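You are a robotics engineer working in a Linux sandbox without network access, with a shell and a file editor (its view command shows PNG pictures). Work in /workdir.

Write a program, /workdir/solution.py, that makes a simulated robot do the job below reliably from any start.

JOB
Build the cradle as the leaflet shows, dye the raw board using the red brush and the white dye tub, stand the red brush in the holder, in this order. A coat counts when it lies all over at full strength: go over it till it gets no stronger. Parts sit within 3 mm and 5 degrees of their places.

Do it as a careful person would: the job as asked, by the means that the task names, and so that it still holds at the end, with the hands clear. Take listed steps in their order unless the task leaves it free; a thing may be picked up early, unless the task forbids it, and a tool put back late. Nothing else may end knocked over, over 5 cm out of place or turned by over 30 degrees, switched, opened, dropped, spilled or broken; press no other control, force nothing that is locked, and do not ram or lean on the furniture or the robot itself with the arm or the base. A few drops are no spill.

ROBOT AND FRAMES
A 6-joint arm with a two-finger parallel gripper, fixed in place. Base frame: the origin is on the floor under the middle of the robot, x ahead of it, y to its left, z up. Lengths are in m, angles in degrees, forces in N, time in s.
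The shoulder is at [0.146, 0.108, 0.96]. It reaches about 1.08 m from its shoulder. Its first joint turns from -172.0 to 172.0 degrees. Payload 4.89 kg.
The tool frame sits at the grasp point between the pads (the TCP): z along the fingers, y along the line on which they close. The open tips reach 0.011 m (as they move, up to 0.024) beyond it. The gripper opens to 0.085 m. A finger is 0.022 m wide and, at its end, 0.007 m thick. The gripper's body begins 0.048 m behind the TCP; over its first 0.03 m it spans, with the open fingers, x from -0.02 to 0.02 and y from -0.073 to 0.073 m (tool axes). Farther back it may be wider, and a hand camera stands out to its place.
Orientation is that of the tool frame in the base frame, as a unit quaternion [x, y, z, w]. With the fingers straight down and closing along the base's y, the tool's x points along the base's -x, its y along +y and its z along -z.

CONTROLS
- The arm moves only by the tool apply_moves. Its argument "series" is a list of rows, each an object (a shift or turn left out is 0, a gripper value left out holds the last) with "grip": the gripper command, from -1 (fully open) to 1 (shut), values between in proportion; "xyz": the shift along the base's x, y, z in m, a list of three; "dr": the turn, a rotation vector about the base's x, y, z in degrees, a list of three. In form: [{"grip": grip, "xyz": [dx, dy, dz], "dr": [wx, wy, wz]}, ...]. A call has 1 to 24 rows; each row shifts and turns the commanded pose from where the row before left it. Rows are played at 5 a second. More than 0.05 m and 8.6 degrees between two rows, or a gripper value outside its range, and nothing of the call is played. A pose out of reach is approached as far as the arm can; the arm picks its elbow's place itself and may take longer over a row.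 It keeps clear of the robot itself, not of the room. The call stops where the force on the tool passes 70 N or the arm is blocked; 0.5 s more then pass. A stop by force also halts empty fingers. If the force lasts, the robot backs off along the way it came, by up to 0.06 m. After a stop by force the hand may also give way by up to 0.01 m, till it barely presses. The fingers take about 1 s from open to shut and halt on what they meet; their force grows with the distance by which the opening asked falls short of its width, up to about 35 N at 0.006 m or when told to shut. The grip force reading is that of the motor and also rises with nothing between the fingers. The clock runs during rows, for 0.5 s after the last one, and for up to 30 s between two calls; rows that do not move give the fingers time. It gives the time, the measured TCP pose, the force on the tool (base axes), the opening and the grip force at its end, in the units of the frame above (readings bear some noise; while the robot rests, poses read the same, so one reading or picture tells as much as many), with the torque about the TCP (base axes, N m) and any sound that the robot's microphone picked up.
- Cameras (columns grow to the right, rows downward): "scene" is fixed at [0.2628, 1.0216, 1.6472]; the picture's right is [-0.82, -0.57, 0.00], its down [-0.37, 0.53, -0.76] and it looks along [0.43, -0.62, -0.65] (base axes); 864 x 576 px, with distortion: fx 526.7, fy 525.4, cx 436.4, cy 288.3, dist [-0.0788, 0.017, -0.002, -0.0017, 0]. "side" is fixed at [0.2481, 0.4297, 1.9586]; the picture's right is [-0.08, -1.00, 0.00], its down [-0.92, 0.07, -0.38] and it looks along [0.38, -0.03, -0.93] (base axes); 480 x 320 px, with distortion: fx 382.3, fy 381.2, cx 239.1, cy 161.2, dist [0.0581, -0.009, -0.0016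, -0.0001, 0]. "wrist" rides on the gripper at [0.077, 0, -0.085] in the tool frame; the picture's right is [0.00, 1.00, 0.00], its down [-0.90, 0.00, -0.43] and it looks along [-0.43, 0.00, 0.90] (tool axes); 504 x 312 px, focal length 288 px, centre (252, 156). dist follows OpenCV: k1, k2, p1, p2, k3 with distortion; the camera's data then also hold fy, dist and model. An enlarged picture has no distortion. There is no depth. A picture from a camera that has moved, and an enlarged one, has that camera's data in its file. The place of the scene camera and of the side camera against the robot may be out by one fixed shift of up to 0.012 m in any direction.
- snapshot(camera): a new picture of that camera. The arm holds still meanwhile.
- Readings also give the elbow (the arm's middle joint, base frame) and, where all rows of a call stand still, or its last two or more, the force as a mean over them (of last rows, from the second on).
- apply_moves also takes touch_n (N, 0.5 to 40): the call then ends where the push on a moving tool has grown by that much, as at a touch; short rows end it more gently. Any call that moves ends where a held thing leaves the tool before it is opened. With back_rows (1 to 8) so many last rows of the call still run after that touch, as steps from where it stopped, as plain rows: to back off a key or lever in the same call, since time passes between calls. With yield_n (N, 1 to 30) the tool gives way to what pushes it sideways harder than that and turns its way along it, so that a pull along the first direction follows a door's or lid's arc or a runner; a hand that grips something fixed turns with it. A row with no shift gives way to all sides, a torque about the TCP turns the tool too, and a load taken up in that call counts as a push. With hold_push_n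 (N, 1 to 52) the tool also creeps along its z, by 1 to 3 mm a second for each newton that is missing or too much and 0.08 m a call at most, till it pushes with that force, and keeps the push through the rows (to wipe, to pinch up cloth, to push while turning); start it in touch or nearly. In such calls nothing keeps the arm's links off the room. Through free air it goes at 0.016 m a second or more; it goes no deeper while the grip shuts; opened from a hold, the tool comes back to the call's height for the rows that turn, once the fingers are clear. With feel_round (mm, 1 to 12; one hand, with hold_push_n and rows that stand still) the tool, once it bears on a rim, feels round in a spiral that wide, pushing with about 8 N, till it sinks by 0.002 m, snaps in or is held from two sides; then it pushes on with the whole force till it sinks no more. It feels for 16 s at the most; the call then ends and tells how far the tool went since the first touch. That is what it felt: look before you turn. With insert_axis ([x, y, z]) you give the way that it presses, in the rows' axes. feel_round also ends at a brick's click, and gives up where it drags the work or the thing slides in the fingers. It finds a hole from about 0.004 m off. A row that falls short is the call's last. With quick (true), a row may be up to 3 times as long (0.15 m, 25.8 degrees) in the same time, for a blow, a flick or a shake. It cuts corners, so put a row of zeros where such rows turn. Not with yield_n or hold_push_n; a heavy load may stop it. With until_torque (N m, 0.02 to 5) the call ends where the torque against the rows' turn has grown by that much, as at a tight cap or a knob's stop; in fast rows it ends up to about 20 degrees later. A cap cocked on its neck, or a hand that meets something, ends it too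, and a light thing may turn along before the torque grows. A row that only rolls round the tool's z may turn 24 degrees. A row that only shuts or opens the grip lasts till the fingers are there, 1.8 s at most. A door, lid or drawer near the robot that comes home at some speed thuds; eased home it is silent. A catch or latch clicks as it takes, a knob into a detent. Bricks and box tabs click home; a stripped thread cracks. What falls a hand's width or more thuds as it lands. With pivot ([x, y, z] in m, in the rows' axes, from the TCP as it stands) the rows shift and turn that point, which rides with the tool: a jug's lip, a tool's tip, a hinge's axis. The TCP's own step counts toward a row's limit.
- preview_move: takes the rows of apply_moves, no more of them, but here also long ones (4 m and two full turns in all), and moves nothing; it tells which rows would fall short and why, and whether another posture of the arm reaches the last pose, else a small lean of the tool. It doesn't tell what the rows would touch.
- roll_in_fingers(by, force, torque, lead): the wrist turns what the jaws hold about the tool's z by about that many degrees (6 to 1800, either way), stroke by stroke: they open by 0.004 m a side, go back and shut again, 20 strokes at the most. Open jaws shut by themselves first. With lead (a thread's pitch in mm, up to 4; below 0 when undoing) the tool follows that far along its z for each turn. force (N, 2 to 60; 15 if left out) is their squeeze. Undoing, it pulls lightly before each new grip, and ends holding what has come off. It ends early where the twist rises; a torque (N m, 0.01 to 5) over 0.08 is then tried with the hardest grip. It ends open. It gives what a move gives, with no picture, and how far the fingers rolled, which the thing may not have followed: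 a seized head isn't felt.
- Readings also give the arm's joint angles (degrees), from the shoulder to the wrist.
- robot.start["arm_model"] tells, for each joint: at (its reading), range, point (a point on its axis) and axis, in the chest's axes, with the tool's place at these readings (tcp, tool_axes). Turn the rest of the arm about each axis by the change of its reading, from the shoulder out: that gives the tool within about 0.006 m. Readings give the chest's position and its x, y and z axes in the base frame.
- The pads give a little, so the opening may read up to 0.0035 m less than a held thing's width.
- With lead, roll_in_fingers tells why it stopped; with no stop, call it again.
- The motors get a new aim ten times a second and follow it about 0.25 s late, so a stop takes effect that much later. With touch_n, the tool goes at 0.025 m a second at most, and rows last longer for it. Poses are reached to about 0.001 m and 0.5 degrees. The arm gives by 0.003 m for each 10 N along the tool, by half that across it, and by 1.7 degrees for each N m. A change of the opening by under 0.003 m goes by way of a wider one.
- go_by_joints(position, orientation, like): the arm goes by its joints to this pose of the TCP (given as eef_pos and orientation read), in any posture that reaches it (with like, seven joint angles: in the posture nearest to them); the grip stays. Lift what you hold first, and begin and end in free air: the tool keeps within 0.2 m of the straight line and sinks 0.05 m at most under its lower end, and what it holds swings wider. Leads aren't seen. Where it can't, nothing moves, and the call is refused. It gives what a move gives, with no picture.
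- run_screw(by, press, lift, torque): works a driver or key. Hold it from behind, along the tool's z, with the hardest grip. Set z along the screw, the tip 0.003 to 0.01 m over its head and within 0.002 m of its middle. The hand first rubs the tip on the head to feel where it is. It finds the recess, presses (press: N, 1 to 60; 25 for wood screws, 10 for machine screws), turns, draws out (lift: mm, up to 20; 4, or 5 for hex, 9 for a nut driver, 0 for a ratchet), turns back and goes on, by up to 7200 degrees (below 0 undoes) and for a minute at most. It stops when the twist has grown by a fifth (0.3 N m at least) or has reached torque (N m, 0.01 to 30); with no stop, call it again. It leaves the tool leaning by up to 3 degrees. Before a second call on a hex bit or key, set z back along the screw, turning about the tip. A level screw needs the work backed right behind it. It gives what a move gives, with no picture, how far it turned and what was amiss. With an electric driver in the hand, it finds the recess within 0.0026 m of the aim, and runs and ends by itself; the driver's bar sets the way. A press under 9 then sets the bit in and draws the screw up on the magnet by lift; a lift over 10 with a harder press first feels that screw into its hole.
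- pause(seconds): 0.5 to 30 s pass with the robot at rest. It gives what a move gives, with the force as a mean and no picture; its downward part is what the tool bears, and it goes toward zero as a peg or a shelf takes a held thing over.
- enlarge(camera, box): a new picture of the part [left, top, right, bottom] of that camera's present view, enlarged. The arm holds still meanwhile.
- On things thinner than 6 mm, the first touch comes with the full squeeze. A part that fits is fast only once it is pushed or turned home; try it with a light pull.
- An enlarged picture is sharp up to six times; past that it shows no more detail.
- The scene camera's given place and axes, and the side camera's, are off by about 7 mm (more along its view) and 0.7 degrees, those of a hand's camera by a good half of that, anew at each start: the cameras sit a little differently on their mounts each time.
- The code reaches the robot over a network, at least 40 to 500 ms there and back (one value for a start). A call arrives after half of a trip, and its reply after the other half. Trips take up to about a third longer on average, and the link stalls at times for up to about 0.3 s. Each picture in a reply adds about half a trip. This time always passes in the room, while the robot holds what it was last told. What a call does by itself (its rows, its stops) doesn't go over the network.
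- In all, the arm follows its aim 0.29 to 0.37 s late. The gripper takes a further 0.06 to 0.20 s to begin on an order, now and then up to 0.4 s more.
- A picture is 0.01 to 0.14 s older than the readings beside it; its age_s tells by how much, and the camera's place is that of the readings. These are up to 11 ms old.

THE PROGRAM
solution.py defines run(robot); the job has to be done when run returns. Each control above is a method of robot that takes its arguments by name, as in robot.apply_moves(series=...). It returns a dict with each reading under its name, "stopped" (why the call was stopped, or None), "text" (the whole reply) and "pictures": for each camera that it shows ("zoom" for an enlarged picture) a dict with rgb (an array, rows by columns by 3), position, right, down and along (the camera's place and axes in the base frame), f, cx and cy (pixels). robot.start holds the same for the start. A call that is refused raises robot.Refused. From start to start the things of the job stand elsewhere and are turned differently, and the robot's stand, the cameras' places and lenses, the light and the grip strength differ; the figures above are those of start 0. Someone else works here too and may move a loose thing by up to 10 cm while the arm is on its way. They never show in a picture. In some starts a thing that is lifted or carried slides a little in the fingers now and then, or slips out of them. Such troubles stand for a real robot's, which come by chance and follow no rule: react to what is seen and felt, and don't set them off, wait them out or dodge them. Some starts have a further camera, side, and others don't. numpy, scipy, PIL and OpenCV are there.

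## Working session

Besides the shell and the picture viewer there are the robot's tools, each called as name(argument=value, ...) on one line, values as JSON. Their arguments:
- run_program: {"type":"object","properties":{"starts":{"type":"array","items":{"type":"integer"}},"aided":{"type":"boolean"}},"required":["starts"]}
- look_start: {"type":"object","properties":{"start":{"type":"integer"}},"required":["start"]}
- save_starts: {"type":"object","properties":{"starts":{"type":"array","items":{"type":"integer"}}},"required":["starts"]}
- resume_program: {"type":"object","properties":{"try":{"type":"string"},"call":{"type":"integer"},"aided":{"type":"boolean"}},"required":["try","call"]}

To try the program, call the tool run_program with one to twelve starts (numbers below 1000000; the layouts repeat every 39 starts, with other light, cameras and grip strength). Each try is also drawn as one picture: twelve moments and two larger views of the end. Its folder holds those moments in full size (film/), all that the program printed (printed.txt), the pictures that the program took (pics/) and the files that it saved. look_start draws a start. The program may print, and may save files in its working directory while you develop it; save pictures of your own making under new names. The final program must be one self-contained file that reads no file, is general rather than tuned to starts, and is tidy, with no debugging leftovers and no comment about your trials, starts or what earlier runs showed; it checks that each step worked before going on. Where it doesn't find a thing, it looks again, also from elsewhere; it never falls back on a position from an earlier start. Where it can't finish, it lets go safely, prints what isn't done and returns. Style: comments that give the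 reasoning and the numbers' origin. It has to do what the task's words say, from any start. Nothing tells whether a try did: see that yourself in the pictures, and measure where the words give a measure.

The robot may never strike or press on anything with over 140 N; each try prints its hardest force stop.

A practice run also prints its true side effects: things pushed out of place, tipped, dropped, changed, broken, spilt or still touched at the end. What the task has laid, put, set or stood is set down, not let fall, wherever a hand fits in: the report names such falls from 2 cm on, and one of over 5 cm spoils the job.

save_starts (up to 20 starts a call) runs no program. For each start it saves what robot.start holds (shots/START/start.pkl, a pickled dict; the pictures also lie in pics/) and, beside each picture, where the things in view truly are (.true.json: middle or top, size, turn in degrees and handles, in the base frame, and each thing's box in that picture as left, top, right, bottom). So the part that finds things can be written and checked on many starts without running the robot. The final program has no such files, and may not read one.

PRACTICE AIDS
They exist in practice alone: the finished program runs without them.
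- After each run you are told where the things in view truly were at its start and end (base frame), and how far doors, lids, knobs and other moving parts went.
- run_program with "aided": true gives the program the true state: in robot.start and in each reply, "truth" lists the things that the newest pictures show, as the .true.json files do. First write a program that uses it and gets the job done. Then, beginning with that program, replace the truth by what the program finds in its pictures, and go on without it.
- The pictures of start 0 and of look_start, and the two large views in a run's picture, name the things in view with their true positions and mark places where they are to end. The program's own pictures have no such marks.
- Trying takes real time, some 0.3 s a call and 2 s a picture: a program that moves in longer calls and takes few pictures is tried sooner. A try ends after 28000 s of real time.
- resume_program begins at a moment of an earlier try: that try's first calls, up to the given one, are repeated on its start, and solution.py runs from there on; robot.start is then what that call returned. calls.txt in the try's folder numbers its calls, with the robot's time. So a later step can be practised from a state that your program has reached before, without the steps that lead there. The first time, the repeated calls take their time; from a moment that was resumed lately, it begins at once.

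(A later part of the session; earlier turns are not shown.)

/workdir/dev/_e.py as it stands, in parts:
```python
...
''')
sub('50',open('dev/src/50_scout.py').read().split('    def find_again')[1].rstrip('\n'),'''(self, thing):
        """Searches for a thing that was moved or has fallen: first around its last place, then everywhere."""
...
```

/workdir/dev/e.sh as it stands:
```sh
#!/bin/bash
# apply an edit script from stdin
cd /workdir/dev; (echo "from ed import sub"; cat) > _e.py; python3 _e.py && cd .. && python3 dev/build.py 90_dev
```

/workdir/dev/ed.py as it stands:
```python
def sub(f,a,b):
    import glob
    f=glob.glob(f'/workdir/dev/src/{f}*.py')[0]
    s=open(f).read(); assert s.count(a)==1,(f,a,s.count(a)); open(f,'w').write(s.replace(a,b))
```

```bash
cd /workdir; cp dev/_e.py dev/_e_old.py; grep -n "NoWay\|keep_out\|contextlib" dev/src/[0-8]*; python3 - <<'EOF'
s=open('/workdir/dev/_e_old.py').read()
i=s.index("sub('50',open(")
rest=s[i:].replace("open('dev/src/50_scout.py')","open('/workdir/dev/src/50_scout.py')")
open('/workdir/dev/_rest.py','w').write(rest)
EOF
dev/e.sh < dev/_rest.py; awk 'length>120' dev/src/[0-8]*; cat dev/src/10_geometry.py dev/src/20_shapes.py
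```

```text
dev/src/10_geometry.py:8:import contextlib
dev/src/10_geometry.py:25:class NoWay(Trouble):
dev/src/40_plan.py:69:        self.fixtures = self.ground = self.keep_out = boxes((0, 2000, -2000, 2000, 0, 1))
dev/src/40_plan.py:82:        self.keep_out = plate @ boxes((-1500, 1000, -1000, -230, 0, 150))
dev/src/40_plan.py:86:        return np.concatenate([self.fixtures, self.keep_out] + hulls)
dev/src/40_plan.py:149:            raise NoWay("found no clear route")
dev/src/40_plan.py:169:        raise NoWay("found no place to look from")
dev/src/40_plan.py:311:        raise NoWay(f"found no way to get at the {part.shape.name}")
"""Builds the nail cradle, dyes the raw board on it and stands the brush in its holder.

Everything is found in the hand camera's pictures: roughly by its tint, then finely by fitting a model's edges.
The camera's place on the hand is first calibrated on the cradle's base plate, which also gives the frame for
the parts' seats. The program then keeps a pose for each thing and always does the next step that this state
calls for. So a thing that was moved, has slipped or did not go in is looked for again and the step repeated.
"""
import contextlib
import copy
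import functools
import itertools

import cv2
import numpy as np
from scipy.spatial.transform import Rotation

MM = 0.001
inv = np.linalg.inv


class Trouble(Exception):
    """A step did not work; the text says which and how."""


class NoWay(Trouble):
    """The planner found no pose or route for what was asked."""


# ---------------------------------------------------------------- geometry
# A pose is a 4 x 4 matrix. A box is the 4 x 4 matrix that maps the cube [-1, 1]^3 onto it,
# so that `pose @ boxes` moves boxes.

def pose(position=(0, 0, 0), turn=(0, 0, 0)):
    """Pose from a position and a rotation vector in degrees; rows of them give a stack of poses."""
    result = np.zeros(np.broadcast_shapes(np.shape(position), np.shape(turn))[:-1] + (4, 4))
    result[..., :3, :3] = Rotation.from_rotvec(turn, degrees=True).as_matrix()
    result[..., :3, 3] = position
    result[..., 3, 3] = 1
    return result


def flat(position, yaw):
    return pose(position, np.multiply.outer(yaw, (0, 0, 1)))


def raised(frame, height):
    return pose((0, 0, height)) @ frame


def apply(frame, points):
    moved = np.atleast_2d(points) @ np.swapaxes(frame[..., :3, :3], -1, -2) + frame[..., None, :3, 3]
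    return moved if np.ndim(points) > 1 else moved[..., 0, :]


def turn_of(frame):
    return Rotation.from_matrix(frame[:3, :3]).as_rotvec(degrees=True)


def yaw_of(frame):
    return np.degrees(np.arctan2(frame[1, 0], frame[0, 0]))


def wrap(angle):
    return (angle + 180) % 360 - 180


def unit(vectors):
    return vectors / np.maximum(np.linalg.norm(vectors, axis=-1, keepdims=True), 1e-12)


def boxes(*spans):
    """Boxes from spans (x0, x1, y0, y1, z0, z1) in mm."""
    spans = np.reshape(spans, (-1, 3, 2)) * MM
    result = np.tile(np.eye(4), (len(spans), 1, 1))
    result[:, range(3), range(3)] = abs(spans[:, :, 1] - spans[:, :, 0]) / 2
    result[:, :3, 3] = spans.mean(axis=2)
    return result


def gaps(these, those):
    """For each of these boxes a lower bound of its distance to all of those (separating axes)."""
    apart = those[None, :, :3, 3] - these[:, None, :3, 3]
    extent = abs(these[:, :3, :3]).sum(2)[:, None] + abs(those[:, :3, :3]).sum(2)[None]
    gap = (abs(apart) - extent).max(2)
    i, j = np.nonzero(gap < 0.04)  # farther pairs need no closer test
    a, b = these[i, :3, :3], those[j, :3, :3]
    edges_a, edges_b = a.transpose(0, 2, 1), b.transpose(0, 2, 1)
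    crossed = np.cross(edges_a[:, :, None], edges_b[:, None]).reshape(-1, 9, 3)
    axes = unit(np.concatenate([edges_a, edges_b, crossed], axis=1))
    along = abs(axes @ apart[i, j, :, None])[..., 0] - abs(axes @ a).sum(2) - abs(axes @ b).sum(2)
    along[np.linalg.norm(axes, axis=2) < 0.5] = -np.inf  # parallel edges give no axis
    gap[i, j] = np.maximum(gap[i, j], along.max(1))
    return gap.min(1)


def blocked(eye, points, solid):
    """Which points are hidden from the eye by one of the boxes."""
    to_cube = inv(solid)
    origin = apply(to_cube, eye)
    ray = np.einsum("bij,nj->nbi", to_cube[:, :3, :3], points - eye) + 1e-12
    one, other = (-1 - origin) / ray, (1 - origin) / ray
    enter, leave = np.minimum(one, other).max(2), np.maximum(one, other).min(2)
    return ((enter < np.minimum(leave, 1)) & (leave > 0)).any(1)


def swollen(solid, by):
    """The boxes, larger by that much on every side."""
    result = solid.copy()
    result[:, :3, :3] *= 1 + by / np.linalg.norm(solid[:, :3, :3], axis=1, keepdims=True)
    return result


# ---------------------------------------------------------------- the things
# Sizes were measured in calibrated pictures. A tint gives the ranges of hue (degrees), saturation and
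# lightness of a material against the bench's white (see View); shading hardly changes the hue.
PLATE_BROWN = (33, 52), (0.11, 0.23), (-1.5, -0.35)
BEARER_PINK = (41, 53), (0.18, 0.6), (-2.0, 0.4)
BOARD_YELLOW = (55, 72), (0.17, 0.75), (-1.3, 0.4)  # raw or dyed
BAR_OLIVE = (53, 70), (0.21, 0.48), (-1.9, -0.12)
PRINT_BROWN = (35, 70), (0.10, 0.55), (-2.5, -0.5)
RED = (-12, 22), (0.3, 3.0), (-4.0, -0.2)
FILLET = 0.001  # all edges are rounded by about this radius


def inside(points, solid):
    return (abs(apply(inv(solid), points)) < 1).all(2).any(0)


def edges_of(solid, spacing):
    """Points on the outer edges of a union of boxes, with the normals and the widths of the two faces at each."""
    found = []
    for box, along, a, b in itertools.product(solid, range(3), (-1, 1), (-1, 1)):
        half, first, second = (box[:3, (along + k) % 3] for k in range(3))
        step = spacing if np.linalg.norm(half) > 0.03 else spacing / 2  # short edges are worth more
        count = max(int(2 * np.linalg.norm(half) / step), 1)
        for s in (np.arange(count) + 0.5) * 2 / count - 1:
            found.append([box[:3, 3] + s * half + a * first + b * second, unit(a * first), unit(b * second),
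                          2 * np.linalg.norm([second, first, half], axis=1)])
    point, one, other, _ = np.transpose(found, (1, 0, 2))
    seam = inside(point + 1e-4 * (one - other), solid) | inside(point + 1e-4 * (other - one), solid)
    return np.array(found)[~seam]


def circle(radius, height, count):
    angle = np.arange(count) * 2 * np.pi / count
    return np.column_stack([radius * np.cos(angle), radius * np.sin(angle), np.full(count, height)])


class Shape:
    """A kind of thing: origin in the middle of its foot, x along it, z up; spans in mm."""

    def __init__(self, name, tint, spans, extras=(), tinted=slice(None), spacing=0.005):
        self.name, self.tint = name, tint
        self.enough = 0.5  # the share of its edges that pictures must bear out; a true fit has about 0.8
        self.solid = boxes(*spans)
        self.hull = boxes(*spans, *extras)  # with pins and nails, which are too thin to outline
        self.edges = edges_of(self.solid, spacing)
        reach = abs(self.solid[:, :3, :3]).sum(2) + abs(self.solid[:, :3, 3])
        self.size = reach.max(0) * (2, 2, 1)
        self.middle = pose((0, 0, self.size[2] / 2))
        # The search by colour probes just inside and just outside the edges of what bears the tint.
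        probes = edges_of(self.solid[tinted], spacing)
        probes = probes[np.random.default_rng(0).permutation(len(probes))[:60]]
        outward = (probes[:, 1] + probes[:, 2]) * np.minimum(self.solid[0].diagonal()[:3], 0.003)
        self.core, self.shell = probes[:, 0] - outward, probes[:, 0] + 1.3 * outward
        self.core[::4] = (self.core[::4] + self.solid[tinted][:, :3, 3].mean(0)) / 2


def mirrored(*spans):
    return [(side * x0, side * x1, *rest) for x0, x1, *rest in spans for side in (-1, 1)]


PLATE = Shape("plate", PLATE_BROWN, [(-130, 130, -72, 72, 0, 8)],
              mirrored((56, 64, 38, 46, 8, 23), (56, 64, -46, -38, 8, 23)))
PLATE.hull = PLATE.hull[1:]  # its dowels alone: the planner counts the plate itself to the bench
BEARER = Shape("bearer", BEARER_PINK, [(-125, 125, -11.9, 11.9, 0, 15), (-79, 79, -11.9, 11.9, 15, 22.8)]
               + mirrored((110.7, 125, -11.9, 11.9, 15, 22.8)))
NOTCHES = copy.copy(BEARER)  # only they tell which face a bearer lies on
NOTCHES.edges = BEARER.edges[abs(abs(BEARER.edges[:, 0, 0]) - 0.095) < 0.017]
BAR = Shape("nail bar", BAR_OLIVE, [(-68, 68, -14.9, 14.9, 5, 18), (-29, 29, -14.9, 14.9, 0, 5)]
            + mirrored((55, 68, -14.9, 14.9, 0, 5)), [(-38, 38, -7, 7, 18, 36)])
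NAILS = MM * np.array([(x, 6 if x % 24 == 0 else -6, z) for x in range(-36, 37, 12) for z in (23, 27, 31)])
BOARD = Shape("board", BOARD_YELLOW, [(-111.8, 111.8, -27.9, 27.9, 0, 15.8)])
HOLDER = Shape("holder", BAR_OLIVE, mirrored((16.5, 30, -21, 21, 0, 61))
               + [(-16.5, 16.5, 8.5, 21, 0, 61), (-16.5, 16.5, -21, -8.5, 0, 61)])

# The brush lies flat in its own frame: handle, ferrule, bristles. The handle's outline is then widened to its profile.
BRUSH = Shape("red brush", RED,
              [(-16, 82.5, -5, 5, 0.2, 11.8), (-44, -16, -13.5, 13.5, 0.2, 11.8), (-82.5, -44, -13, 13, 1.2, 10.8)],
              [(-16, 0, -12, 12, 0, 12), (0, 82.5, -7.5, 7.5, 0, 12)], tinted=slice(1))
for _points in (BRUSH.edges[:, 0], BRUSH.core, BRUSH.shell):
    _points[:, 1] *= np.interp(_points[:, 0] / MM, (-15.9, -5, 10, 54, 82.5), (12, 12, 5.7, 7.7, 5.2), left=5) / 5
BRUSH.enough = 0.38  # it is rounder than its model
TIP = (-0.0825, 0, 0.006)
ON_TIP = pose(turn=(0, -90, 0)) @ pose(np.negative(TIP))  # the brush upright on its bristles
IN_HOLDER = flat((0, 0, 0.004), 90) @ ON_TIP

# The tub is round: it shows as a disc of dye, 40 mm in radius and 38 mm high, inside a white rim of 44 mm.
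TUB = Shape("white dye tub", RED, [(-28, 28, -28, 28, 0, 38)])
TUB.hull = np.concatenate([TUB.solid, flat((0, 0, 0), np.arange(0, 360, 45)) @ boxes((40, 44, -18, 18, 0, 56))])
TUB.edges = np.concatenate([
    np.stack([circle(radius, 0.056, 48), circle(0, 1, 48), circle(side, 0, 48), np.full((48, 3), 0.012)], axis=1)
    for radius, side in ((0.044, 1), (0.040, -1))])
TUB.core = np.concatenate([circle(0.030, 0.050, 24), circle(0.012, 0.050, 8)])
TUB.shell = circle(0.046, 0.056, 24)
TUB.enough = 0.33  # the rim's outer edge hardly shows against the white bench

# The leaflet is known by its dark view "from above"; its frame lies in the sheet, which leans back on a stand.
LEAFLET = Shape("leaflet", PRINT_BROWN, [(75, 197, 35, 102, -0.2, 0), (-211, 211, 0, 306, -1, -0.5)],
                [(-211, 211, 0, 306, -60, 0)], tinted=slice(1))
PROPPED = pose(turn=(75, 0, 0))


class Thing:
    def __init__(self, shape, frame):
        self.shape, self.frame = shape, frame
        self.unsure = False  # it may no longer be where it was last seen

    @property
    def place(self):
        return self.frame[:3, 3]

    @property
    def centre(self):
        return apply(self.frame, self.shape.middle[:3, 3])

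    @property
    def hull(self):
        return self.frame @ self.shape.hull
```

```bash
cd /workdir; cat dev/src/40_plan.py
```

```text
# ---------------------------------------------------------------- planning
HOVER = 0.05  # the open hand comes in this far above a grasp: over the tallest part (36 mm)
LIFT = 0.022  # parts are carried low, so that one that slips has little way to fall
PLAY = 0.010  # the fingers come down this much wider than what they take


def about_length(shape, angle):
    """A turn of a shape about its own long axis."""
    return shape.middle @ pose(turn=(angle, 0, 0)) @ inv(shape.middle)


def lowest(solid):
    return (solid[..., 2, 3] - abs(solid[..., 2, :3]).sum(-1)).min(-1)


def highest(solid):
    return (solid[..., 2, 3] + abs(solid[..., 2, :3]).sum(-1)).max(-1)


def squared(frame):
    """The pose, turned about its origin till its most upright axis is quite upright."""
    up = frame[2, :3]
    axis = frame[:3, abs(up).argmax()] * np.sign(up[abs(up).argmax()])
    turn = Rotation.align_vectors([(0, 0, 1)], [axis])[0].as_rotvec(degrees=True)
    return pose(frame[:3, 3], turn) @ pose(-frame[:3, 3]) @ frame


def levelled(thing):
    """The thing's pose, squared about its middle."""
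    return squared(thing.frame @ thing.shape.middle) @ inv(thing.shape.middle)


def resting(shape, frame, level):
    """The pose, raised or lowered till the shape touches that level."""
    return raised(frame, level - lowest(frame @ shape.hull))


def backed(tools, distance):
    """Tool poses drawn back as steeply as they can be without a pad brushing what lies between the fingers."""
    across = tools[..., :3, 1]
    return pose(distance * unit((0, 0, 1) - across * across[..., 2:])) @ tools


def holds(shape):
    """Where a shape can be gripped: from which of its long faces, its width and height there, and where along it."""
    for face in range(4):
        places = [(shape.size[1:], np.linspace(-1, 1, 9) * shape.size[0] / 4)]
        if shape is BAR:  # between the bearers or outside them; from the side, past the nails
            places = [(shape.size[1:], np.array([-60, 60] if face % 2 else [-64, -12, -8, -4, 0, 4, 8, 12, 64]) * MM)]
        if shape is BRUSH:  # on its handle or, to get it out of a corner, on its ferrule
            places = [((0.016, 0.012), np.array([25, 35, 45, 55, 68]) * MM), ((0.027, 0.012), [-0.03])]
        for section, offsets in places:
            yield face, *(section[::-1] if face % 2 else section), offsets


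class Grasp:
    """The tool's pose in a part's frame, the width between the pads, and what speaks against it."""

    def __init__(self, frame=None, width=0, cost=np.inf, roll=0):
        self.frame, self.width, self.cost, self.roll = frame, width, cost, roll


class Planner:
    """Chooses grasps, viewpoints and routes that the arm reaches and that touch nothing."""

    def __init__(self, arm, eye):
        self.arm, self.eye = arm, eye
        self.things = []
        self.fixtures = self.ground = self.keep_out = boxes((0, 2000, -2000, 2000, 0, 1))
        self.origin, self.bench, self.front = np.eye(4), 0.0, 0.0

    def lay_out(self, plate):
        """Takes the plate's frame (y toward the robot) for the bench's.

        The fingertips work 3 mm over bench and plate, so as obstacles these lie 10 mm too low.
        Behind the plate lie a wrapped board and a slat, and behind those all sorts of taller things.
        """
        self.origin, self.bench = plate, plate[2, 3]
        self.ground = plate @ np.concatenate([boxes((-1500, 1000, -1000, 300, -100, 0)), PLATE.solid])
        clutter = plate @ boxes((-103, 1000, -1000, -95, 0, 32), (-1500, -103, -1000, -112, 0, 35))
        self.fixtures = np.concatenate([raised(self.ground, -0.010), clutter])
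        self.keep_out = plate @ boxes((-1500, 1000, -1000, -230, 0, 150))

    def obstacles(self, *without):
        hulls = [thing.hull for thing in self.things if thing not in without]
        return np.concatenate([self.fixtures, self.keep_out] + hulls)

    def room(self, tools, moving, obstacles):
        """Clearance at each tool pose, of the boxes that ride with it and of the forearm's end."""
        tools = np.reshape(tools, (-1, 4, 4))
        joint = np.tile(boxes((-65, 65) * 3), (len(tools), 1, 1))
        joint[:, :3, 3] = self.arm.posture(tools)[1] + self.arm.shoulder
        placed = np.concatenate([tools[:, None] @ moving, joint[:, None]], axis=1)
        return gaps(placed.reshape(-1, 4, 4), obstacles).reshape(len(tools), -1).min(1)

    @staticmethod
    def detours(start, end):
        """Ways between two poses: straight, or higher up and nearer to the robot, turning early, late or evenly."""
        a, b = start[:3, 3], end[:3, 3]
        yield [start, end]
        for rise, back in itertools.product((0, 0.01, 0.02, 0.035, 0.05, 0.08, 0.12, 0.2, 0.3),
                                            (0, 0.02, 0.04, 0.07, 0.11, 0.22)):
            z = max(a[2], b[2]) + rise
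            for xa, xb in np.array([(a[0], b[0]), (a[0], a[0]), (b[0], b[0])]) - back:
                up, above, early, late = start.copy(), end.copy(), end.copy(), start.copy()
                up[:3, 3] = early[:3, 3] = xa, a[1], z
                above[:3, 3] = late[:3, 3] = xb, b[1], z
                yield from ([start, up, above, end], [start, early, above, end], [start, up, late, end],
                            [start, up, early, above, end], [start, up, late, above, end])

    def drawback(self, way, load):
        """What speaks against a way. A load is kept low, back from the bench's edge and off the tub."""
        path = apply(np.array(way), np.zeros(3) if load is None else load)
        legs = np.linalg.norm(np.diff(path, axis=0), axis=1)
        cost = legs.sum() + 3 * path[1:, 2].max()
        if load is None:
            return cost
        outward = apply(inv(self.origin), path) @ (0, 1, 0.4)  # the higher a fall, the farther it may bounce
        tub = next(thing for thing in self.things if thing.shape is TUB)
        over_tub = np.linalg.norm(np.linspace(path[:-1], path[1:], 20)[..., :2] - tub.place[:2], axis=2) < 0.065
        near_edge = outward.max() - max(self.front - 0.04, outward[0], outward[-1])
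        return cost + 50 * max(near_edge, 0) + 4 * over_tub.mean(0) @ legs

    def route(self, end, moving, obstacles, load=None):
        """Poses from here to `end` on the best way that keeps clear; `load` is a held thing's middle (tool frame)."""
        start = self.arm.tool
        a, b = start[:3, 3], end[:3, 3]
        options = [(0.02 * len(way) + self.drawback(way, load), way) for way in self.detours(start, end)]
        at_ends = self.room([start, end], moving, obstacles)
        reach = min(0.008, self.arm.spare_reach([start, end]).min() - MM)
        least, best = np.inf, None
        for cost, way in sorted(options, key=lambda option: option[0]):
            if cost >= least:
                break
            fine = np.array([t for p, q in zip(way, way[1:]) for t in self.arm.line(p, q, 0.015)])
            # Between the corners, a load that is held off its middle swings wide as the hand turns.
            cost = max(cost, 0.02 * len(way) + self.drawback([start, *fine], load))
            if cost >= least or self.arm.spare_reach(fine).min() < reach:
                continue
            # 16 mm cover the drift and a slide in the fingers; close to the ends less has to do.
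            from_ends = np.linalg.norm(fine[:, None, :3, 3] - [a, b], axis=2)
            wanted = np.minimum((at_ends - MM + 0.1 * from_ends).min(1), 0.016)
            room = self.room(fine, moving, obstacles)
            short = max((wanted - room).max(), 0)
            cost += (short / 0.010) ** 2
            if cost < least and short < 0.010 and room.min() > min(0.002, at_ends.min() - MM):
                least, best = cost, way
        if best is None:
            raise NoWay("found no clear route")
        step = ROW_SHIFT if load is None else 0.03
        # A still row at each corner lets the arm catch up with its aim.
        return [t for p, q in zip(best, best[1:]) for t in self.arm.line(p, q, step) + [q]]

    def viewpoint(self, target, distance, yaw, moving, tilt=(0, 0)):
        """A tool pose whose camera looks at `target`.

        The view is straight down (or tilted as asked) where the arm can; else it leans toward the robot.
        """
        ray = self.eye.mount[:3, :3] @ unit(np.array([0, -0.05, 1]))  # a little clear of the fingers
        upright = pose(turn=(0, np.degrees(np.arctan2(-ray[0], ray[2])), 0)) @ DOWN
        outward = unit((target - self.arm.shoulder) * (1, 1, 0))
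        options = sorted(itertools.product(range(0, 51, 5), (0, -15, 15, -30, 30, -60, 60, -90, 90), (1, 1.25, 1.6)),
                         key=lambda o: o[0] + abs(o[1]) / 2 + 60 * (o[2] - 1))
        for lean, spin, farther in options:
            tool = (pose(target, lean * np.cross((0, 0, -1), outward)) @ pose(turn=(*tilt, 0))
                    @ flat((0, 0, 0), yaw + spin) @ upright @ pose(-self.eye.mount[:3, 3] - ray * distance * farther))
            if self.arm.spare_reach(tool)[0] > 0.02 and self.room(tool, moving, self.obstacles())[0] > 0.025:
                return tool
        raise NoWay("found no place to look from")

    @functools.cache
    def grasps(self, shape):
        """For each of a shape's holds: the width across it, the grasps there, and their costs."""
        families = []
        for face, width, height, offsets in holds(shape):
            tip = fingertip(width)
            toward = pose((0, 0, shape.size[2] / 2), (90 * face, 0, 0))
            frames, costs = [], []
            for side, lean in itertools.product((0, 180), range(-75, 76, 5)):
                sin, cos = np.sin(np.radians(lean)), np.cos(np.radians(lean))
                turn = flat((0, 0, 0), side) @ pose(turn=(0, lean, 0)) @ DOWN
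                # Either the pads' middle lies on the part's axis, or, for a part that lies on something,
                # their lowest corner stays 3 or 7 mm over its far face, or 10 mm to pass over the plate's edge
                # if the part is high enough for that.
                deepest = tip * cos + 0.011 * abs(sin) - height / 2
                depths = [(0.005 * cos, 0.005, 0), (deepest + 0.003, 0.014, 0.5), (deepest + 0.007, 0.014, 2)]
                for above, past, cost in depths + [(deepest + 0.0105, 0.014, 4)] * (height > 0.015):
                    for offset in offsets:
                        frames.append(toward @ pose((offset - past * turn[0, 2], 0, above)) @ turn)
                        costs.append(cost + (abs(offset - 0.045) / 0.03 + (75 - abs(lean)) / 50 + (width > 0.015)
                                             if shape is BRUSH else abs(offset) / 0.03 + (lean / 45) ** 2))
            frames = np.array(frames)
            # A slide along the part shows only if the camera sees one of its cross edges.
            # That matters little for the board, which has nothing to fit into.
            normals = shape.edges[:, 1:3]
            across = (abs(normals @ toward[:3, 1]).max(1) < 0.5) & ((normals @ toward[:3, 2]).max(1) > 0.5)
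            seen = np.array([apply(camera, shape.edges[across, 0]) for camera in inv(frames @ self.eye.mount)])
            down, far = seen[..., 1] / seen[..., 2], seen[..., 2]
            in_view = ((down > -0.46) & (down < 0.3) & (far < (0.25 if shape is BRUSH else 0.16))).any(1)
            hand = hand_boxes(width + PLAY)
            clear = gaps((frames[:, None] @ hand).reshape(-1, 4, 4), shape.hull).reshape(len(frames), -1).min(1)
            keep = clear > (0.003 if shape is not BRUSH else -0.001)
            families.append((width, frames[keep], (np.array(costs) + 4 * ~in_view * (shape is not BOARD))[keep]))
        return families

    def strain(self, tools, opening, obstacles, steep=0.45):
        """Cost of working at these poses: it grows as clearance or reach run short."""
        hand = hand_boxes(opening)
        reach = np.minimum(self.arm.spare_reach(tools), self.arm.spare_reach(backed(tools, HOVER)))
        cost = np.full(len(tools), np.inf)
        usable = (lowest(tools[:, None] @ hand) > self.bench + 0.0015) & (reach > 0.003) & (tools[:, 2, 2] < -steep)
        if usable.any():
            usable[usable] = self.room(tools[usable], hand, self.ground[1:]) > 0.0015
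        if usable.any():
            room = np.min([self.room(backed(tools[usable], up), hand, obstacles) for up in (0, HOVER)], axis=0)
            cost[usable] = np.where(room > MM, np.maximum(0.010 - room, 0) / 0.003, np.inf)
        return cost + np.maximum(0.02 - reach, 0) / 0.006

    def ways_to_take(self, part, frame, rolled=True):
        """The grasps that are possible with the part at that pose, cheapest first.

        Where the knuckles need room, as beside the leaflet, the hand may come down rolled about the
        part's length; the part turns flush with the pads as they shut, the brush's round handle most easily.
        """
        found, step = [], 15 if part.shape is BRUSH else 5
        for rolls in ((0, -1, 1), (-2, 2, -3, 3)) if rolled else ((0,),):
            for (width, frames, costs), roll in itertools.product(self.grasps(part.shape), rolls):
                tools = frame @ about_length(part.shape, step * roll) @ frames
                total = costs + abs(roll) / 0.6 + self.strain(tools, width + PLAY, self.obstacles(part))
                # Pads that shut from above and below would lever a leaning part, and with it what it leans on.
                total += 5 * tools[:, 2, 1] ** 2
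                found += [Grasp(frames[i], width, total[i], step * roll) for i in np.nonzero(np.isfinite(total))[0]]
            if found:
                break
        return sorted(found, key=lambda grasp: grasp.cost)

    def best_for(self, part, grasps, goals):
        """The cheapest of the grasps once holding the part at each of the goals is counted in."""
        best = Grasp()
        for width in {grasp.width for grasp in grasps}:
            group = [grasp for grasp in grasps if grasp.width == width]
            frames = np.array([grasp.frame for grasp in group])
            total = np.array([grasp.cost for grasp in group]) + np.mean(
                [self.strain(goal @ frames, width + PLAY, self.obstacles(part)) for goal in goals], axis=0)
            total += np.linalg.norm(turn_of(goals[0] @ inv(part.frame))) / 360  # the less turning the better
            if total.min() < best.cost:
                chosen = group[np.argmin(total)]
                best = Grasp(chosen.frame, width, total.min(), chosen.roll)
        return best

    def from_edge(self, solid):
        return self.front - apply(inv(self.origin) @ solid, CORNERS)[..., 1].max()

    def spots(self, part, rests, toward):
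        """Free places on the bench for a part, in any of those postures, the nearest on the way first."""
        shape, obstacles = part.shape, self.obstacles(part)[1:]
        grid = [(u, v, 0) for u in np.arange(-0.5, 0.45, 0.03) for v in np.arange(-0.03, self.front, 0.03)]
        places = apply(self.origin, grid)
        way = np.linalg.norm(places - part.place, axis=1) + 0.5 * np.linalg.norm(places - toward, axis=1)
        for place in places[np.argsort(way)]:
            for yaw, rest in itertools.product(range(0, 360, 45), rests):
                spot = resting(shape, flat(place, yaw_of(self.origin) + yaw) @ rest @ inv(shape.middle), self.bench)
                if self.from_edge(spot @ shape.hull) > 0.015 and gaps(spot @ shape.hull, obstacles).min() > 0.02:
                    yield spot

    def by_way_of(self, part, grasps, goals):
        """A grasp and a place to set the part down, from which a second grasp takes it to one of the goals.

        A part that lies on the wrong face has to stand on its end in between: the hand can turn it
        by a quarter about the line between the pads, but not about its length. The brush is laid down.
        """
        rests = [np.eye(4)] if part.frame[2, 2] > 0.7 else [pose(turn=(0, 90, 0)), pose(turn=(0, -90, 0))]
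        if part.shape is BRUSH:
            rests = [pose(turn=(roll, 0, 0)) for roll in range(0, 360, 90)]
            rests = [rest for rest in rests if any((rest @ grasp.frame)[2, 2] < -0.45 for grasp in grasps)]
        best, best_spot, tried = Grasp(), None, 0
        for spot in itertools.islice(self.spots(part, rests, goals[0][:3, 3]), 400):
            first = self.best_for(part, grasps, [spot])
            if first.cost + 1 < best.cost:
                onward = self.ways_to_take(part, spot, rolled=False)
                first.cost += min(self.best_for(part, onward, [goal]).cost for goal in goals)
                tried += 1
                if first.cost < best.cost:
                    best, best_spot = first, spot
            if best.cost < grasps[0].cost + 3 + tried / 4:  # the longer the search, the less choosy
                break
        return best, best_spot

    def way_to_slide(self, part):
        """What to slide, with the shut fingers at which pose and by what shift, so that the part can be gripped."""
        beside = [thing for thing in self.things if thing.shape in (BEARER, BAR, BOARD) and thing is not part
                  and lowest(thing.hull) < self.bench + 0.004 and gaps(thing.hull, part.hull).min() < 0.02]
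        for length, mover, heading in itertools.product((0.02, 0.04, 0.08, 0.13), [part] + beside, range(0, 360, 45)):
            start, obstacles = mover.frame, self.obstacles(mover)
            shift = pose(apply(flat((0, 0, 0), yaw_of(start) + heading), (length, 0, 0)))
            room = [gaps(pose(s * shift[:3, 3]) @ mover.hull, np.concatenate([obstacles[2:], self.ground[1:]])).min()
                    for s in np.linspace(0, 1, 8)]
            overhangs = self.from_edge(shift @ mover.hull) < min(self.from_edge(mover.hull), 0.005)
            if min(room) < min(room[0], 0) - MM or overhangs:
                continue
            mover.frame = shift @ start
            still_leans = mover is part and room[-1] < 0.002
            helps = self.ways_to_take(part, part.frame if still_leans else levelled(part), rolled=False)
            mover.frame = start
            if helps:
                _, frames, costs = zip(*self.grasps(mover.shape))
                tools = levelled(mover) @ np.concatenate(frames)
                tools[:, 2, 3] += highest(mover.hull) - lowest(tools[:, None] @ hand_boxes(0))
                costs = np.concatenate(costs) + sum(self.strain(at, 0, obstacles) for at in (tools, shift @ tools))
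                if np.isfinite(costs.min()):
                    return mover, tools[costs.argmin()], shift
        raise NoWay(f"found no way to get at the {part.shape.name}")
```

```bash
cd /workdir; cat dev/src/60_hand.py
```

```text
# ---------------------------------------------------------------- taking and setting down
GIVE_ACROSS = 0.00015  # m per N: how the arm gives sideways, by its data sheet
# How a held thing may have moved, about the TCP: across, between the pads, down; and the turns about these.
IN_FINGERS = np.array([0.001, 0.0015, 0.003, 0.4, 1.5, 0.4])
ALONG_PADS = (1, 0, 1, 0, 1, 0)  # only in these ways can it go far
SEATED = 0.0028  # a part that is not in rests at least 5 mm high, the depth of the shallowest notch
LIGHT_PUSH = 3.5  # N: a harder push would turn a part in the fingers
# Corners (mm) of the path on which a part is felt into its place: along it, across it, then in rows.
FEELING = ((4.5, 0), (-4.5, 0), (0, 0), (0, 3.5), (0, -3.5), (3, -3), (3, 3), (1.5, 3), (1.5, -3),
           (-1.5, -3), (-1.5, 3), (-3, 3), (-3, -3))


class Handler(Scout):
    """Takes things up, carries them and sets them down."""

    def headroom(self, part, frame):
        """How high a part must be over that pose to be free of whatever it sits in or on."""
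        for height in (LIFT, 0.035, 0.05, 0.07, 0.1):
            if gaps(raised(frame, height) @ part.shape.hull, self.plan.obstacles(part)).min() > 0.006:
                break
        return height

    def spread(self, part, tool, width):
        """Opens the fingers as wide as there is room for at that pose."""
        for opening in (width + 4 * PLAY, width + 2 * PLAY, width + PLAY):
            hand = hand_boxes(min(opening, WIDE_OPEN))
            if self.plan.room([tool, backed(tool, HOVER)], hand, self.plan.obstacles(part)).min() > 0.008:
                break
        self.arm.grip(opening)

    @staticmethod
    def hover(part, tool):
        """The pose over a grasp at which the fingertips are clear of the part."""
        return backed(tool, max(HOVER, highest(part.hull) - tool[2, 3] + 0.036))

    def take(self, part, grasp):
        """Looks closely at the part, grips it and lifts it."""
        arm, shape, planned = self.arm, part.shape, part.frame
        held_as = about_length(shape, grasp.roll) @ grasp.frame
        self.spread(part, planned @ held_as, grasp.width)
        views = [self.look_at(part.centre, 0.27, yaw_of(planned @ held_as @ DOWN))]
        self.locate(part, views)
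        self.travel(self.hover(part, part.frame @ held_as))
        views.append(self.look())
        self.locate(part, views[1:], 0.2 * SLIDING)  # someone may have moved it while the arm was on its way
        part.frame = self.eye.fit(shape, part.frame, views, SLIDING, self.others(part))[0]
        part.frame = self.orient(shape, part.frame, views, self.others(part))[0]
        if abs(apply(part.frame @ shape.hull, CORNERS) - apply(planned @ shape.hull, CORNERS)).max() > 0.006:
            raise Trouble(f"the {shape.name} lies otherwise than was planned for")
        tool = part.frame @ held_as
        part.unsure = True  # until it is in the fingers
        arm.settle(self.hover(part, tool), 0.0015)
        if arm.creep(tool, 0.017, touch=6):
            raise Trouble(f"the fingers met something on the way down to the {shape.name}")
        arm.settle(tool, MM)
        gripped = arm.tool
        arm.grip(0)
        if abs(arm.opening - grasp.width) > 0.005:
            raise Trouble(f"the fingers missed the {shape.name}")
        # The pads square and centre the part; along it and in height it stays as the tool found it.
        off = apply(inv(tool), gripped[:3, 3]) * (1, 0, 1)
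        self.held, self.grasp = part, grasp.frame @ pose(off)
        arm.holding, part.unsure = arm.opening, False
        if arm.creep(raised(gripped, self.headroom(part, part.frame)), 0.015, touch=20):
            raise Trouble(f"the {shape.name} caught on something as it was lifted")
        self.measure_hold()

    def measure_hold(self):
        """Takes a picture and corrects how the held thing sits in the fingers."""
        part, views, tool = self.held, [self.look()], self.arm.tool
        pivot, covers = flat(tool[:3, 3], yaw_of(tool @ flat((0, 0, 0), 90)) - 90), self.others(part)
        frame, borne = self.eye.track(part.shape, part.frame, views, IN_FINGERS, covers, 10,
                                      roam=IN_FINGERS * ALONG_PADS, slide=0.012, pivot=pivot)
        if borne < 0.35:
            raise Trouble(f"could not make out how the {part.shape.name} sits in the fingers")
        part.frame, self.grasp = frame, inv(frame) @ tool
        return views[0]

    def press_home(self, goal):
        """Lowers the held thing in short steps till it bears; returns how high over the goal it came to rest."""
        arm, tool = self.arm, goal @ self.grasp
        free = arm.force
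        for _ in range(50):
            push, left = arm.force - free, arm.tool[2, 3] - tool[2, 3]
            if push[2] > (3 if left < SEATED else 5) or left < -0.012:
                break
            # Where a dowel or a notch pushes it aside, that is the way in: go along with it.
            guided = (abs(push[:2]) > 1.5) & (self.held.shape is not BOARD)
            tool[:2, 3] = np.where(guided, arm.tool[:2, 3] + push[:2] * GIVE_ACROSS, tool[:2, 3])
            arm.straight(raised(tool, left - np.clip(left / 2, 0.0015, 0.003 if push[2] < 1.5 else 0.0015)))
        return arm.tool[2, 3] - tool[2, 3]

    def feel_about(self, goal):
        """Slides the held thing about under a light push, a millimetre at a time; returns whether it dropped in."""
        arm, start = self.arm, self.arm.tool
        for corner in FEELING:
            target = start[:3, 3] + goal[:3, :3] @ (*corner, 0) * MM
            for _ in range(10):
                way = (target - arm.tool[:3, 3]) * (1, 1, 0)
                if np.linalg.norm(way) < 0.0007 or arm.force @ unit(way) < -6:  # there, or against a wall
                    break
                step = unit(way) * min(np.linalg.norm(way), 0.0012)
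                arm.play([{"xyz": step.tolist()}, {}], hold_push_n=LIGHT_PUSH, insert_axis=[0, 0, -1])
                if arm.tool[2, 3] < start[2, 3] - 0.002:
                    return True
        return False

    def seat(self, goal):
        """Lowers the held thing into its place, by feel if it lands on a rim; returns whether it is in."""
        arm, home = self.arm, (goal @ self.grasp)[2, 3]
        # Held by its far end, the brush's length is known less well; and any depth in the holder will do.
        allowed = 0.015 if self.held.shape is BRUSH else SEATED
        if self.press_home(goal) < allowed:
            return True
        for _ in range(2):  # a bar drops twice: over the bearers, and into their notches
            if not self.feel_about(goal):
                break
            for _ in range(6):
                before = arm.tool[2, 3]
                arm.play([{}] * 5, hold_push_n=LIGHT_PUSH, insert_axis=[0, 0, -1], yield_n=2)
                if arm.tool[2, 3] > before - MM / 2:
                    break
            if arm.tool[2, 3] < home + allowed:
                return True
        return False

    def attainable(self, goal):
        """The goal; tipped a little if the part has turned in the fingers so that the hand has no room there."""
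        part = self.held
        for tip in (0, 2, -2, 4, -4, 6, -6):
            aim = goal @ part.shape.middle @ pose(turn=tip * self.grasp[:3, 1]) @ inv(part.shape.middle)
            aim = resting(part.shape, aim, lowest(goal @ part.shape.hull))
            tool = raised(aim @ self.grasp, 0.003)  # it may drop that last bit if the fingertips land first
            if np.isfinite(self.plan.strain(tool[None], self.arm.opening, self.plan.obstacles(part))[0]):
                return aim
        raise Trouble(f"the {part.shape.name} has slid too far in the fingers")

    def put(self, goal):
        """Carries the held thing to the goal, sets it down and lets go."""
        arm, part = self.arm, self.held
        height = self.headroom(part, goal)
        self.travel(raised(goal @ self.grasp, height))
        for _ in range(2):
            self.measure_hold()
            aim = self.attainable(goal)
            arm.settle(raised(aim @ self.grasp, height - 0.004))
            if self.seat(aim):
                return self.let_go()
            arm.creep(raised(arm.tool, goal[2, 3] + height - (arm.tool @ inv(self.grasp))[2, 3]), 0.015, touch=20)
        raise Trouble(f"the {part.shape.name} would not go into its place")

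    def let_go(self):
        arm, part, tool = self.arm, self.held, self.arm.tool
        part.frame, self.held = tool @ inv(self.grasp), None
        self.spread(part, tool, arm.opening)
        if arm.creep(self.hover(part, tool), 0.025, touch=6):
            part.unsure = True
            raise Trouble(f"the fingers caught on the {part.shape.name}")

    def deliver(self, goal):
        """Puts the held thing at the goal and looks how it has come to rest."""
        part = self.held
        self.put(goal)
        part.frame = resting(part.shape, squared(part.frame), lowest(goal @ part.shape.hull))
        if part.shape is BRUSH:  # it may lean, which one view does not tell from a change of height
            self.locate(part, self.look_round(part.centre, 0.25), LEANING)
        else:
            self.locate(part, [self.look_at(part.centre, 0.27, yaw_of(self.arm.tool @ DOWN))])

    def set_aside(self):
        """Sets the held part down on the nearest free place, on a face that the present hold allows."""
        part, hand = self.held, hand_boxes(self.arm.opening + PLAY)
        part.frame = self.arm.tool @ inv(self.grasp)
        rests = [about_length(part.shape, 90 * k) @ inv(part.shape.middle) for k in range(4)]
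        rests = [pose(turn=turn_of(rest)) for rest in rests if (rest @ self.grasp)[2, 2] < -0.2]
        for spot in self.plan.spots(part, rests or [pose(turn=turn_of(squared(part.frame)))], part.place):
            tool = spot @ self.grasp
            tool = raised(tool, np.clip(self.plan.bench + 0.002 - lowest(tool @ hand), 0, 0.015))
            if self.plan.strain(tool[None], self.arm.opening + PLAY, self.plan.obstacles(part), steep=0.2)[0] < 3:
                self.travel(raised(tool, LIFT))
                self.press_home(tool @ inv(self.grasp))
                part.unsure = True
                return self.let_go()
        raise Trouble(f"found no place to set the {part.shape.name} down")

    def give_up_hold(self):
        """As a last resort lowers the held thing where it is, as far as the hand has room, and lets go."""
        tools = pose(np.outer(np.arange(0, 0.3, 0.005), (0, 0, -1))) @ self.arm.tool
        room = self.plan.room(tools, hand_boxes(self.arm.opening + PLAY), self.plan.obstacles(self.held))
        clear = np.cumprod((room > 0.012) & (self.arm.spare_reach(tools) > 0)).sum()
        self.arm.straight(tools[max(clear - 1, 0)], touch_n=3)
        self.let_go()

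    def make_room(self, part):
        """Frees a part that the fingers cannot get around: presses on it, or on its neighbour, and slides that away."""
        arm, part.unsure = self.arm, True
        mover, tool, shift = self.plan.way_to_slide(part)
        arm.grip(0)
        self.travel(raised(tool, 0.02))
        mover.unsure = True
        if arm.creep(raised(tool, -0.022), 0.014, touch=3):  # a bar's ends lie 18 mm under its nails' points
            path = [arm.tool] * 5 + arm.line(arm.tool, shift @ arm.tool, 0.005)  # the push builds up first
            arm.follow(path, hold_push_n=8, insert_axis=[0, 0, -1])
            mover.frame = shift @ mover.frame
        raise Trouble(f"the fingers had no room around the {part.shape.name}")

    def bring(self, parts, goals):
        """Moves one of the parts to one of the goals or, where no one grasp does that, a stage toward it."""
        ways = {part: self.plan.ways_to_take(part, part.frame) for part in parts}
        grasp, part, goal = min(((self.plan.best_for(part, ways[part], [goal]), part, goal)
                                 for part in parts for goal in goals), key=lambda option: option[0].cost)
        if grasp.cost > 7:
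            for other in filter(ways.get, parts):
                staged, spot = self.plan.by_way_of(other, ways[other], goals)
                if staged.cost + 1 < grasp.cost:
                    grasp, part, goal = staged, other, spot
        if grasp.frame is None:
            return self.make_room(part)
        self.take(part, grasp)
        self.deliver(goal)
```

```bash
cd /workdir; cat dev/src/70_job.py dev/src/80_run.py
```

```text
# ---------------------------------------------------------------- the job
# The cradle as the leaflet shows it, in the plate's frame (x along it, y toward the robot): the bearers on
# the dowels, the bars in their notches with both rows of four nails toward -x, the board on the nails.
SEATS = ((BEARER, flat((0, -0.042, 0.009), 0)), (BEARER, flat((0, 0.042, 0.009), 0)),
         (BAR, flat((0.095, 0, 0.020), -90)), (BAR, flat((-0.095, 0, 0.020), -90)),
         (BOARD, flat((0, 0, 0.056), 0)))
LANES = (-0.014, 0.014)  # the brush is 26 mm wide and the board 56 mm
STROKE_END = 0.103  # the 10 mm thick tip stays on the board, whose ends are at 112 mm
DIPPED = 0.014  # the tip's height in the tub: the dye stands 38 mm high, so it wets 24 of the bristles' 38 mm
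BRUSH_PUSH = 3  # N: enough to lay dye on, too little to drag or tip the board on its nails
# The coat is read as log(G / B), since red clips in a bright picture, in 8 patches a lane of 9 points each.
# The brush hides the very middle.
PATCHES = MM * np.array([[(x + dx, np.sign(lane) * y, 16) for dx in (-5, 0, 5) for y in (12, 16, 20)]
                         for lane in LANES for x in (-99, -74, -49, -24, 24, 49, 74, 99)])
DYED, NO_STRONGER = 0.10, 0.03  # a full coat adds about 0.3 to the raw wood's reading, which repeats within 0.015
MOST_ROUNDS, MOST_STEPS = 7, 100  # without setbacks it takes 2 rounds and 9 steps
MOST_SETBACKS = 14  # at any one stage of the work


class Job(Handler):
    def __init__(self, robot):
        super().__init__(robot)
        self.coated = False
        self.shades = []  # the board's patches: raw, and then after each round

    def goals(self, shape, seat):
        goal = self.plan.origin @ seat
        return [goal] if shape is BAR else [goal, goal @ HALF_TURN]

    def occupant(self, shape, seat):
        """The part that is in that seat, with some margin against the 3 mm and 5 degrees allowed."""
        for part, goal in itertools.product(self.all_of(shape), self.goals(shape, seat)):
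            off = inv(goal) @ part.frame
            if np.linalg.norm(off[:2, 3]) < 0.0024 and abs(off[2, 3]) < 0.003 and np.linalg.norm(turn_of(off)) < 2.5:
                return part
        return None

    def open_seat(self):
        return next((seat for seat in SEATS if not self.occupant(*seat)), None)

    def brush_stands(self):
        """Whether the brush's tip is on the floor of the holder's slot, with the handle up."""
        brush = inv(self.all_of(HOLDER)[0].frame) @ self.all_of(BRUSH)[0].frame
        return not self.held and brush[2, 0] > 0.97 and (abs(apply(brush, TIP)) < (0.012, 0.008, 0.012)).all()

    def build(self, shape, seat):
        """Fills a seat, after clearing away any part that lies in the way from above."""
        settled = [self.occupant(*other) for other in itertools.takewhile(lambda other: other[1] is not seat, SEATS)]
        settled += [self.occupant(*other) for other in SEATS if other[0] is shape]
        loose = [part for part in self.all_of(*PARTS) if part not in settled]
        goals = self.goals(shape, seat)
        shaft = np.concatenate([raised(goals[0], up) @ shape.hull for up in (0, 0.02, 0.04)])
        in_the_way = [part for part in loose if gaps(part.hull, shaft).min() < 0.003]
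        in_the_way.sort(key=lambda part: -highest(part.hull))
        tops = [self.top_of(part) for part in in_the_way[:1] or loose if part.shape is shape or in_the_way]
        fitting = [part for part in tops if part.shape is shape]
        if fitting:
            return self.bring(fitting, goals)
        grasps = self.plan.ways_to_take(tops[0], tops[0].frame)
        if not grasps:
            return self.make_room(tops[0])
        self.take(tops[0], grasps[0])
        self.set_aside()

    def stand_brush(self):
        holder, brush = self.all_of(HOLDER)[0], self.all_of(BRUSH)[0]
        goals = [holder.frame @ turn @ IN_HOLDER for turn in (np.eye(4), HALF_TURN)]
        if not self.held:
            return self.bring([brush], goals)
        self.deliver(min(goals, key=lambda goal: np.linalg.norm(turn_of(inv(goal) @ brush.frame))))

    def upright_at(self, point):
        """The brush's pose with its tip at that point and its breadth across the board."""
        brush, yaw = self.all_of(BRUSH)[0], yaw_of(self.plan.origin)
        options = [flat(point, yaw + turn) @ ON_TIP for turn in (0, 180)]
        return max(options, key=lambda frame: frame[:3, 1] @ brush.frame[:3, 1])

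    def take_brush(self):
        brush, tub, holder = (self.all_of(shape)[0] for shape in (BRUSH, TUB, HOLDER))
        board = self.occupant(*SEATS[-1])
        self.locate(tub, [self.look_at(tub.centre, 0.27, 0)])
        views = self.look_round(holder.place + (0, 0, 0.08), 0.25)
        frame, borne = self.eye.fit(HOLDER, holder.frame, views, SLIDING, self.others(holder), 6)
        if borne > HOLDER.enough:  # it is screwed down, so these close views can only make its place more exact
            holder.frame = frame
        self.locate(brush, views, LEANING)
        stroke_ends = apply(board.frame, [(x, y, BOARD.size[2]) for x in (-STROKE_END, STROKE_END) for y in LANES])
        points = [*stroke_ends, tub.place + (0, 0, DIPPED)]
        ways = [grasp for grasp in self.plan.ways_to_take(brush, brush.frame, rolled=False) if grasp.width < 0.015]
        grasp = self.plan.best_for(brush, ways, [self.upright_at(point) for point in points])
        if grasp.frame is None:
            raise Trouble("found no grasp of the brush that reaches tub and board")
        self.take(brush, grasp)

    def dip(self):
        """Dips the bristles, and lets them drain over the dye so that they do not drip on the way."""
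        arm, tub = self.arm, self.all_of(TUB)[0]

        def tool(height):
            return self.upright_at(tub.place + (0, 0, height)) @ self.grasp

        self.travel(tool(0.08))
        self.locate(tub, [self.measure_hold()])
        arm.settle(tool(0.08), 0.003)
        touched = arm.creep(tool(DIPPED), 0.035, touch=3)
        arm.play([{}] * 5)
        arm.straight(tool(0.05), 0.01)
        arm.play([{}] * 24)
        arm.straight(tool(0.085), 0.01)
        if touched:
            tub.unsure = True
            raise Trouble("the brush met something in the tub")

    def paint(self, board, lane):
        """Four strokes along one half of the board, beginning and ending in its middle."""
        arm = self.arm

        def tool(x, height):
            return self.upright_at(apply(board.frame, (x, lane, BOARD.size[2] + height))) @ self.grasp

        self.travel(tool(0, 0.02))
        self.measure_hold()
        free = arm.force[2]
        arm.settle(tool(0, 0.004), MM)
        for _ in range(20):
            if arm.force[2] - free > 1.5:
                break
            arm.straight(tool(0, arm.tool[2, 3] - tool(0, 0)[2, 3] - MM))
        else:
            raise Trouble("the brush did not reach the board")
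        # Each stroke goes in three parts, so that the drift is made good before the board's end.
        for x in np.array([0.7, 1, 0, -0.7, -1, 0, 0.7, 1, 0, -0.7, -1, 0]) * STROKE_END:
            aim = tool(x, 0)
            aim[2, 3] = arm.tool[2, 3]
            arm.straight(aim, 0.012, hold_push_n=BRUSH_PUSH, insert_axis=[0, 0, -1])
        arm.straight(raised(arm.tool, 0.02), 0.01)

    def measure_coat(self, board):
        """Reads the board's patches, seen past the brush while that is held low over the plate's front."""
        points = apply(board.frame, PATCHES.reshape(-1, 3))

        def off_centre(tool):
            seen = apply(inv(tool @ self.eye.mount), points)
            return abs(seen[:, :2] / seen[:, 2:] / (0.8, 0.45)).max()  # 1 is near the picture's border

        tools = [self.upright_at(apply(self.plan.origin, (0, y, z))) @ self.grasp
                 for z in (0.092, 0.12) for y in (0.03, 0.045, 0.06, 0.08)]
        self.travel(min(tools, key=lambda tool: max(off_centre(tool), 1)))
        view = self.measure_hold()
        self.confirm(board, [view], 0.2 * SLIDING)
        colour = sample(view.colour, view.project(points))
        colour[blocked(view.camera[:3, 3], points, swollen(self.held.hull, 0.002))] = np.nan
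        return np.ma.masked_invalid(colour[:, 1]).reshape(len(PATCHES), -1).mean(1)

    def dye(self):
        """One more round over the whole board; the coat is done when a round has made it no stronger."""
        if not self.held:
            self.take_brush()
        board = self.occupant(*SEATS[-1])
        if not self.shades:
            self.shades.append(self.measure_coat(board))
        for lane in LANES:
            self.dip()
            self.paint(board, lane)
        self.shades.append(self.measure_coat(board))
        raw, (before, now) = self.shades[0], self.shades[-2:]
        self.coated = bool((now - before).max() < NO_STRONGER and (now - raw).min() > DYED)

    def recover(self, first_try):
        """Gets back to an empty hand in free air after a step went wrong."""
        arm, part = self.arm, self.held
        if part and not arm.holding:  # it fell, shortly before the arm stopped
            part.frame, part.unsure, self.held = arm.tool @ inv(self.grasp), True, None
            back = arm.last[:3, 3] - arm.tool[:3, 3]
            part.frame = pose(back * min(0.5, 0.07 / (np.linalg.norm(back) + MM))) @ part.frame
        if self.held:
            if lowest(arm.tool @ inv(self.grasp) @ part.shape.hull) < self.plan.bench + 0.08:
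                arm.straight(raised(arm.tool, 0.02), touch_n=15)
            return self.stand_brush() if part.shape is BRUSH and first_try else self.set_aside()
        if arm.opening < 0.075:
            arm.grip(arm.opening + PLAY if arm.opening > 0.005 else 0.02)
        rise = np.clip(self.plan.bench + 0.2 - arm.tool[2, 3], 0, 0.08)  # the brush in its holder is 0.17 m high
        arm.straight(raised(arm.tool, rise), touch_n=15)
        arm.grip(WIDE_OPEN)

    def step(self):
        """Does the next thing that the state of the work calls for; returns whether all is done."""
        unsure = [thing for thing in self.things if thing.unsure]
        seat = self.open_seat()
        dyeing = not self.coated and len(self.shades) <= MOST_ROUNDS
        if self.held and self.held.shape is not BRUSH:
            self.set_aside()
        elif self.held and (unsure or seat or not dyeing):
            self.stand_brush()
        elif unsure:
            self.find_again(unsure[0])
        elif not self.held and not self.brush_stands():
            self.stand_brush()
        elif seat:
            self.coated = False  # a last round follows any work on the cradle, which keeps the order of the steps
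            self.build(*seat)
        elif dyeing:
            self.dye()
        else:
            return self.inspect()
        return False

    def inspect(self):
        """A last look at the board; what lies under it is held in place by dowels and notches."""
        board = self.occupant(*SEATS[-1])
        self.locate(board, [self.look_at(board.centre, 0.28, yaw) for yaw in (0, -60)])
        return not self.open_seat() and not any(thing.unsure for thing in self.things)

    def work(self):
        """Works till the job is done or no headway is made; returns what is left undone."""
        self.survey()
        farthest, setbacks = 0, 0
        for _ in range(MOST_STEPS):
            reached = sum(self.occupant(*seat) is not None for seat in SEATS) + len(self.shades)
            if reached > farthest:
                farthest, setbacks = reached, 0
            try:
                if self.step():
                    break
            except Trouble as trouble:
                print(f"Setback: {trouble}")
                setbacks += 1
                for attempt in range(3):
                    try:
                        self.recover(attempt == 0)
                        break
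                    except Trouble as further:
                        print(f"Setback: {further}")
                if setbacks > MOST_SETBACKS:
                    break
        checks = [(self.open_seat(), "the cradle is not complete"),
                  (not self.coated, "the coat is not known to be at full strength"),
                  (not self.brush_stands(), "the brush is not in the holder")]
        checks += [(thing.unsure, f"the {thing.shape.name} was lost from sight") for thing in self.things]
        return [text for undone, text in checks if undone]

    def withdraw(self):
        """Lets go of whatever is still held, resting on what is under it, and takes the hand up and away."""
        if self.held:
            self.give_up_hold()
        x, z, _ = SWEEPS[0]
        self.travel(pose((x, 0.1, z), (0, -15, 0)) @ DOWN)


def run(robot):
    job = Job(robot)
    try:
        undone = job.work()
    except (Trouble, robot.Refused) as trouble:
        undone = [f"stopped early: {trouble}"]
    try:
        job.withdraw()
    except (Trouble, robot.Refused) as trouble:
        undone.append(f"the hand may not be clear: {trouble}")
    print("Not done: " + "; ".join(undone) if undone else "Done: cradle built, board dyed, brush in its holder.")
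```

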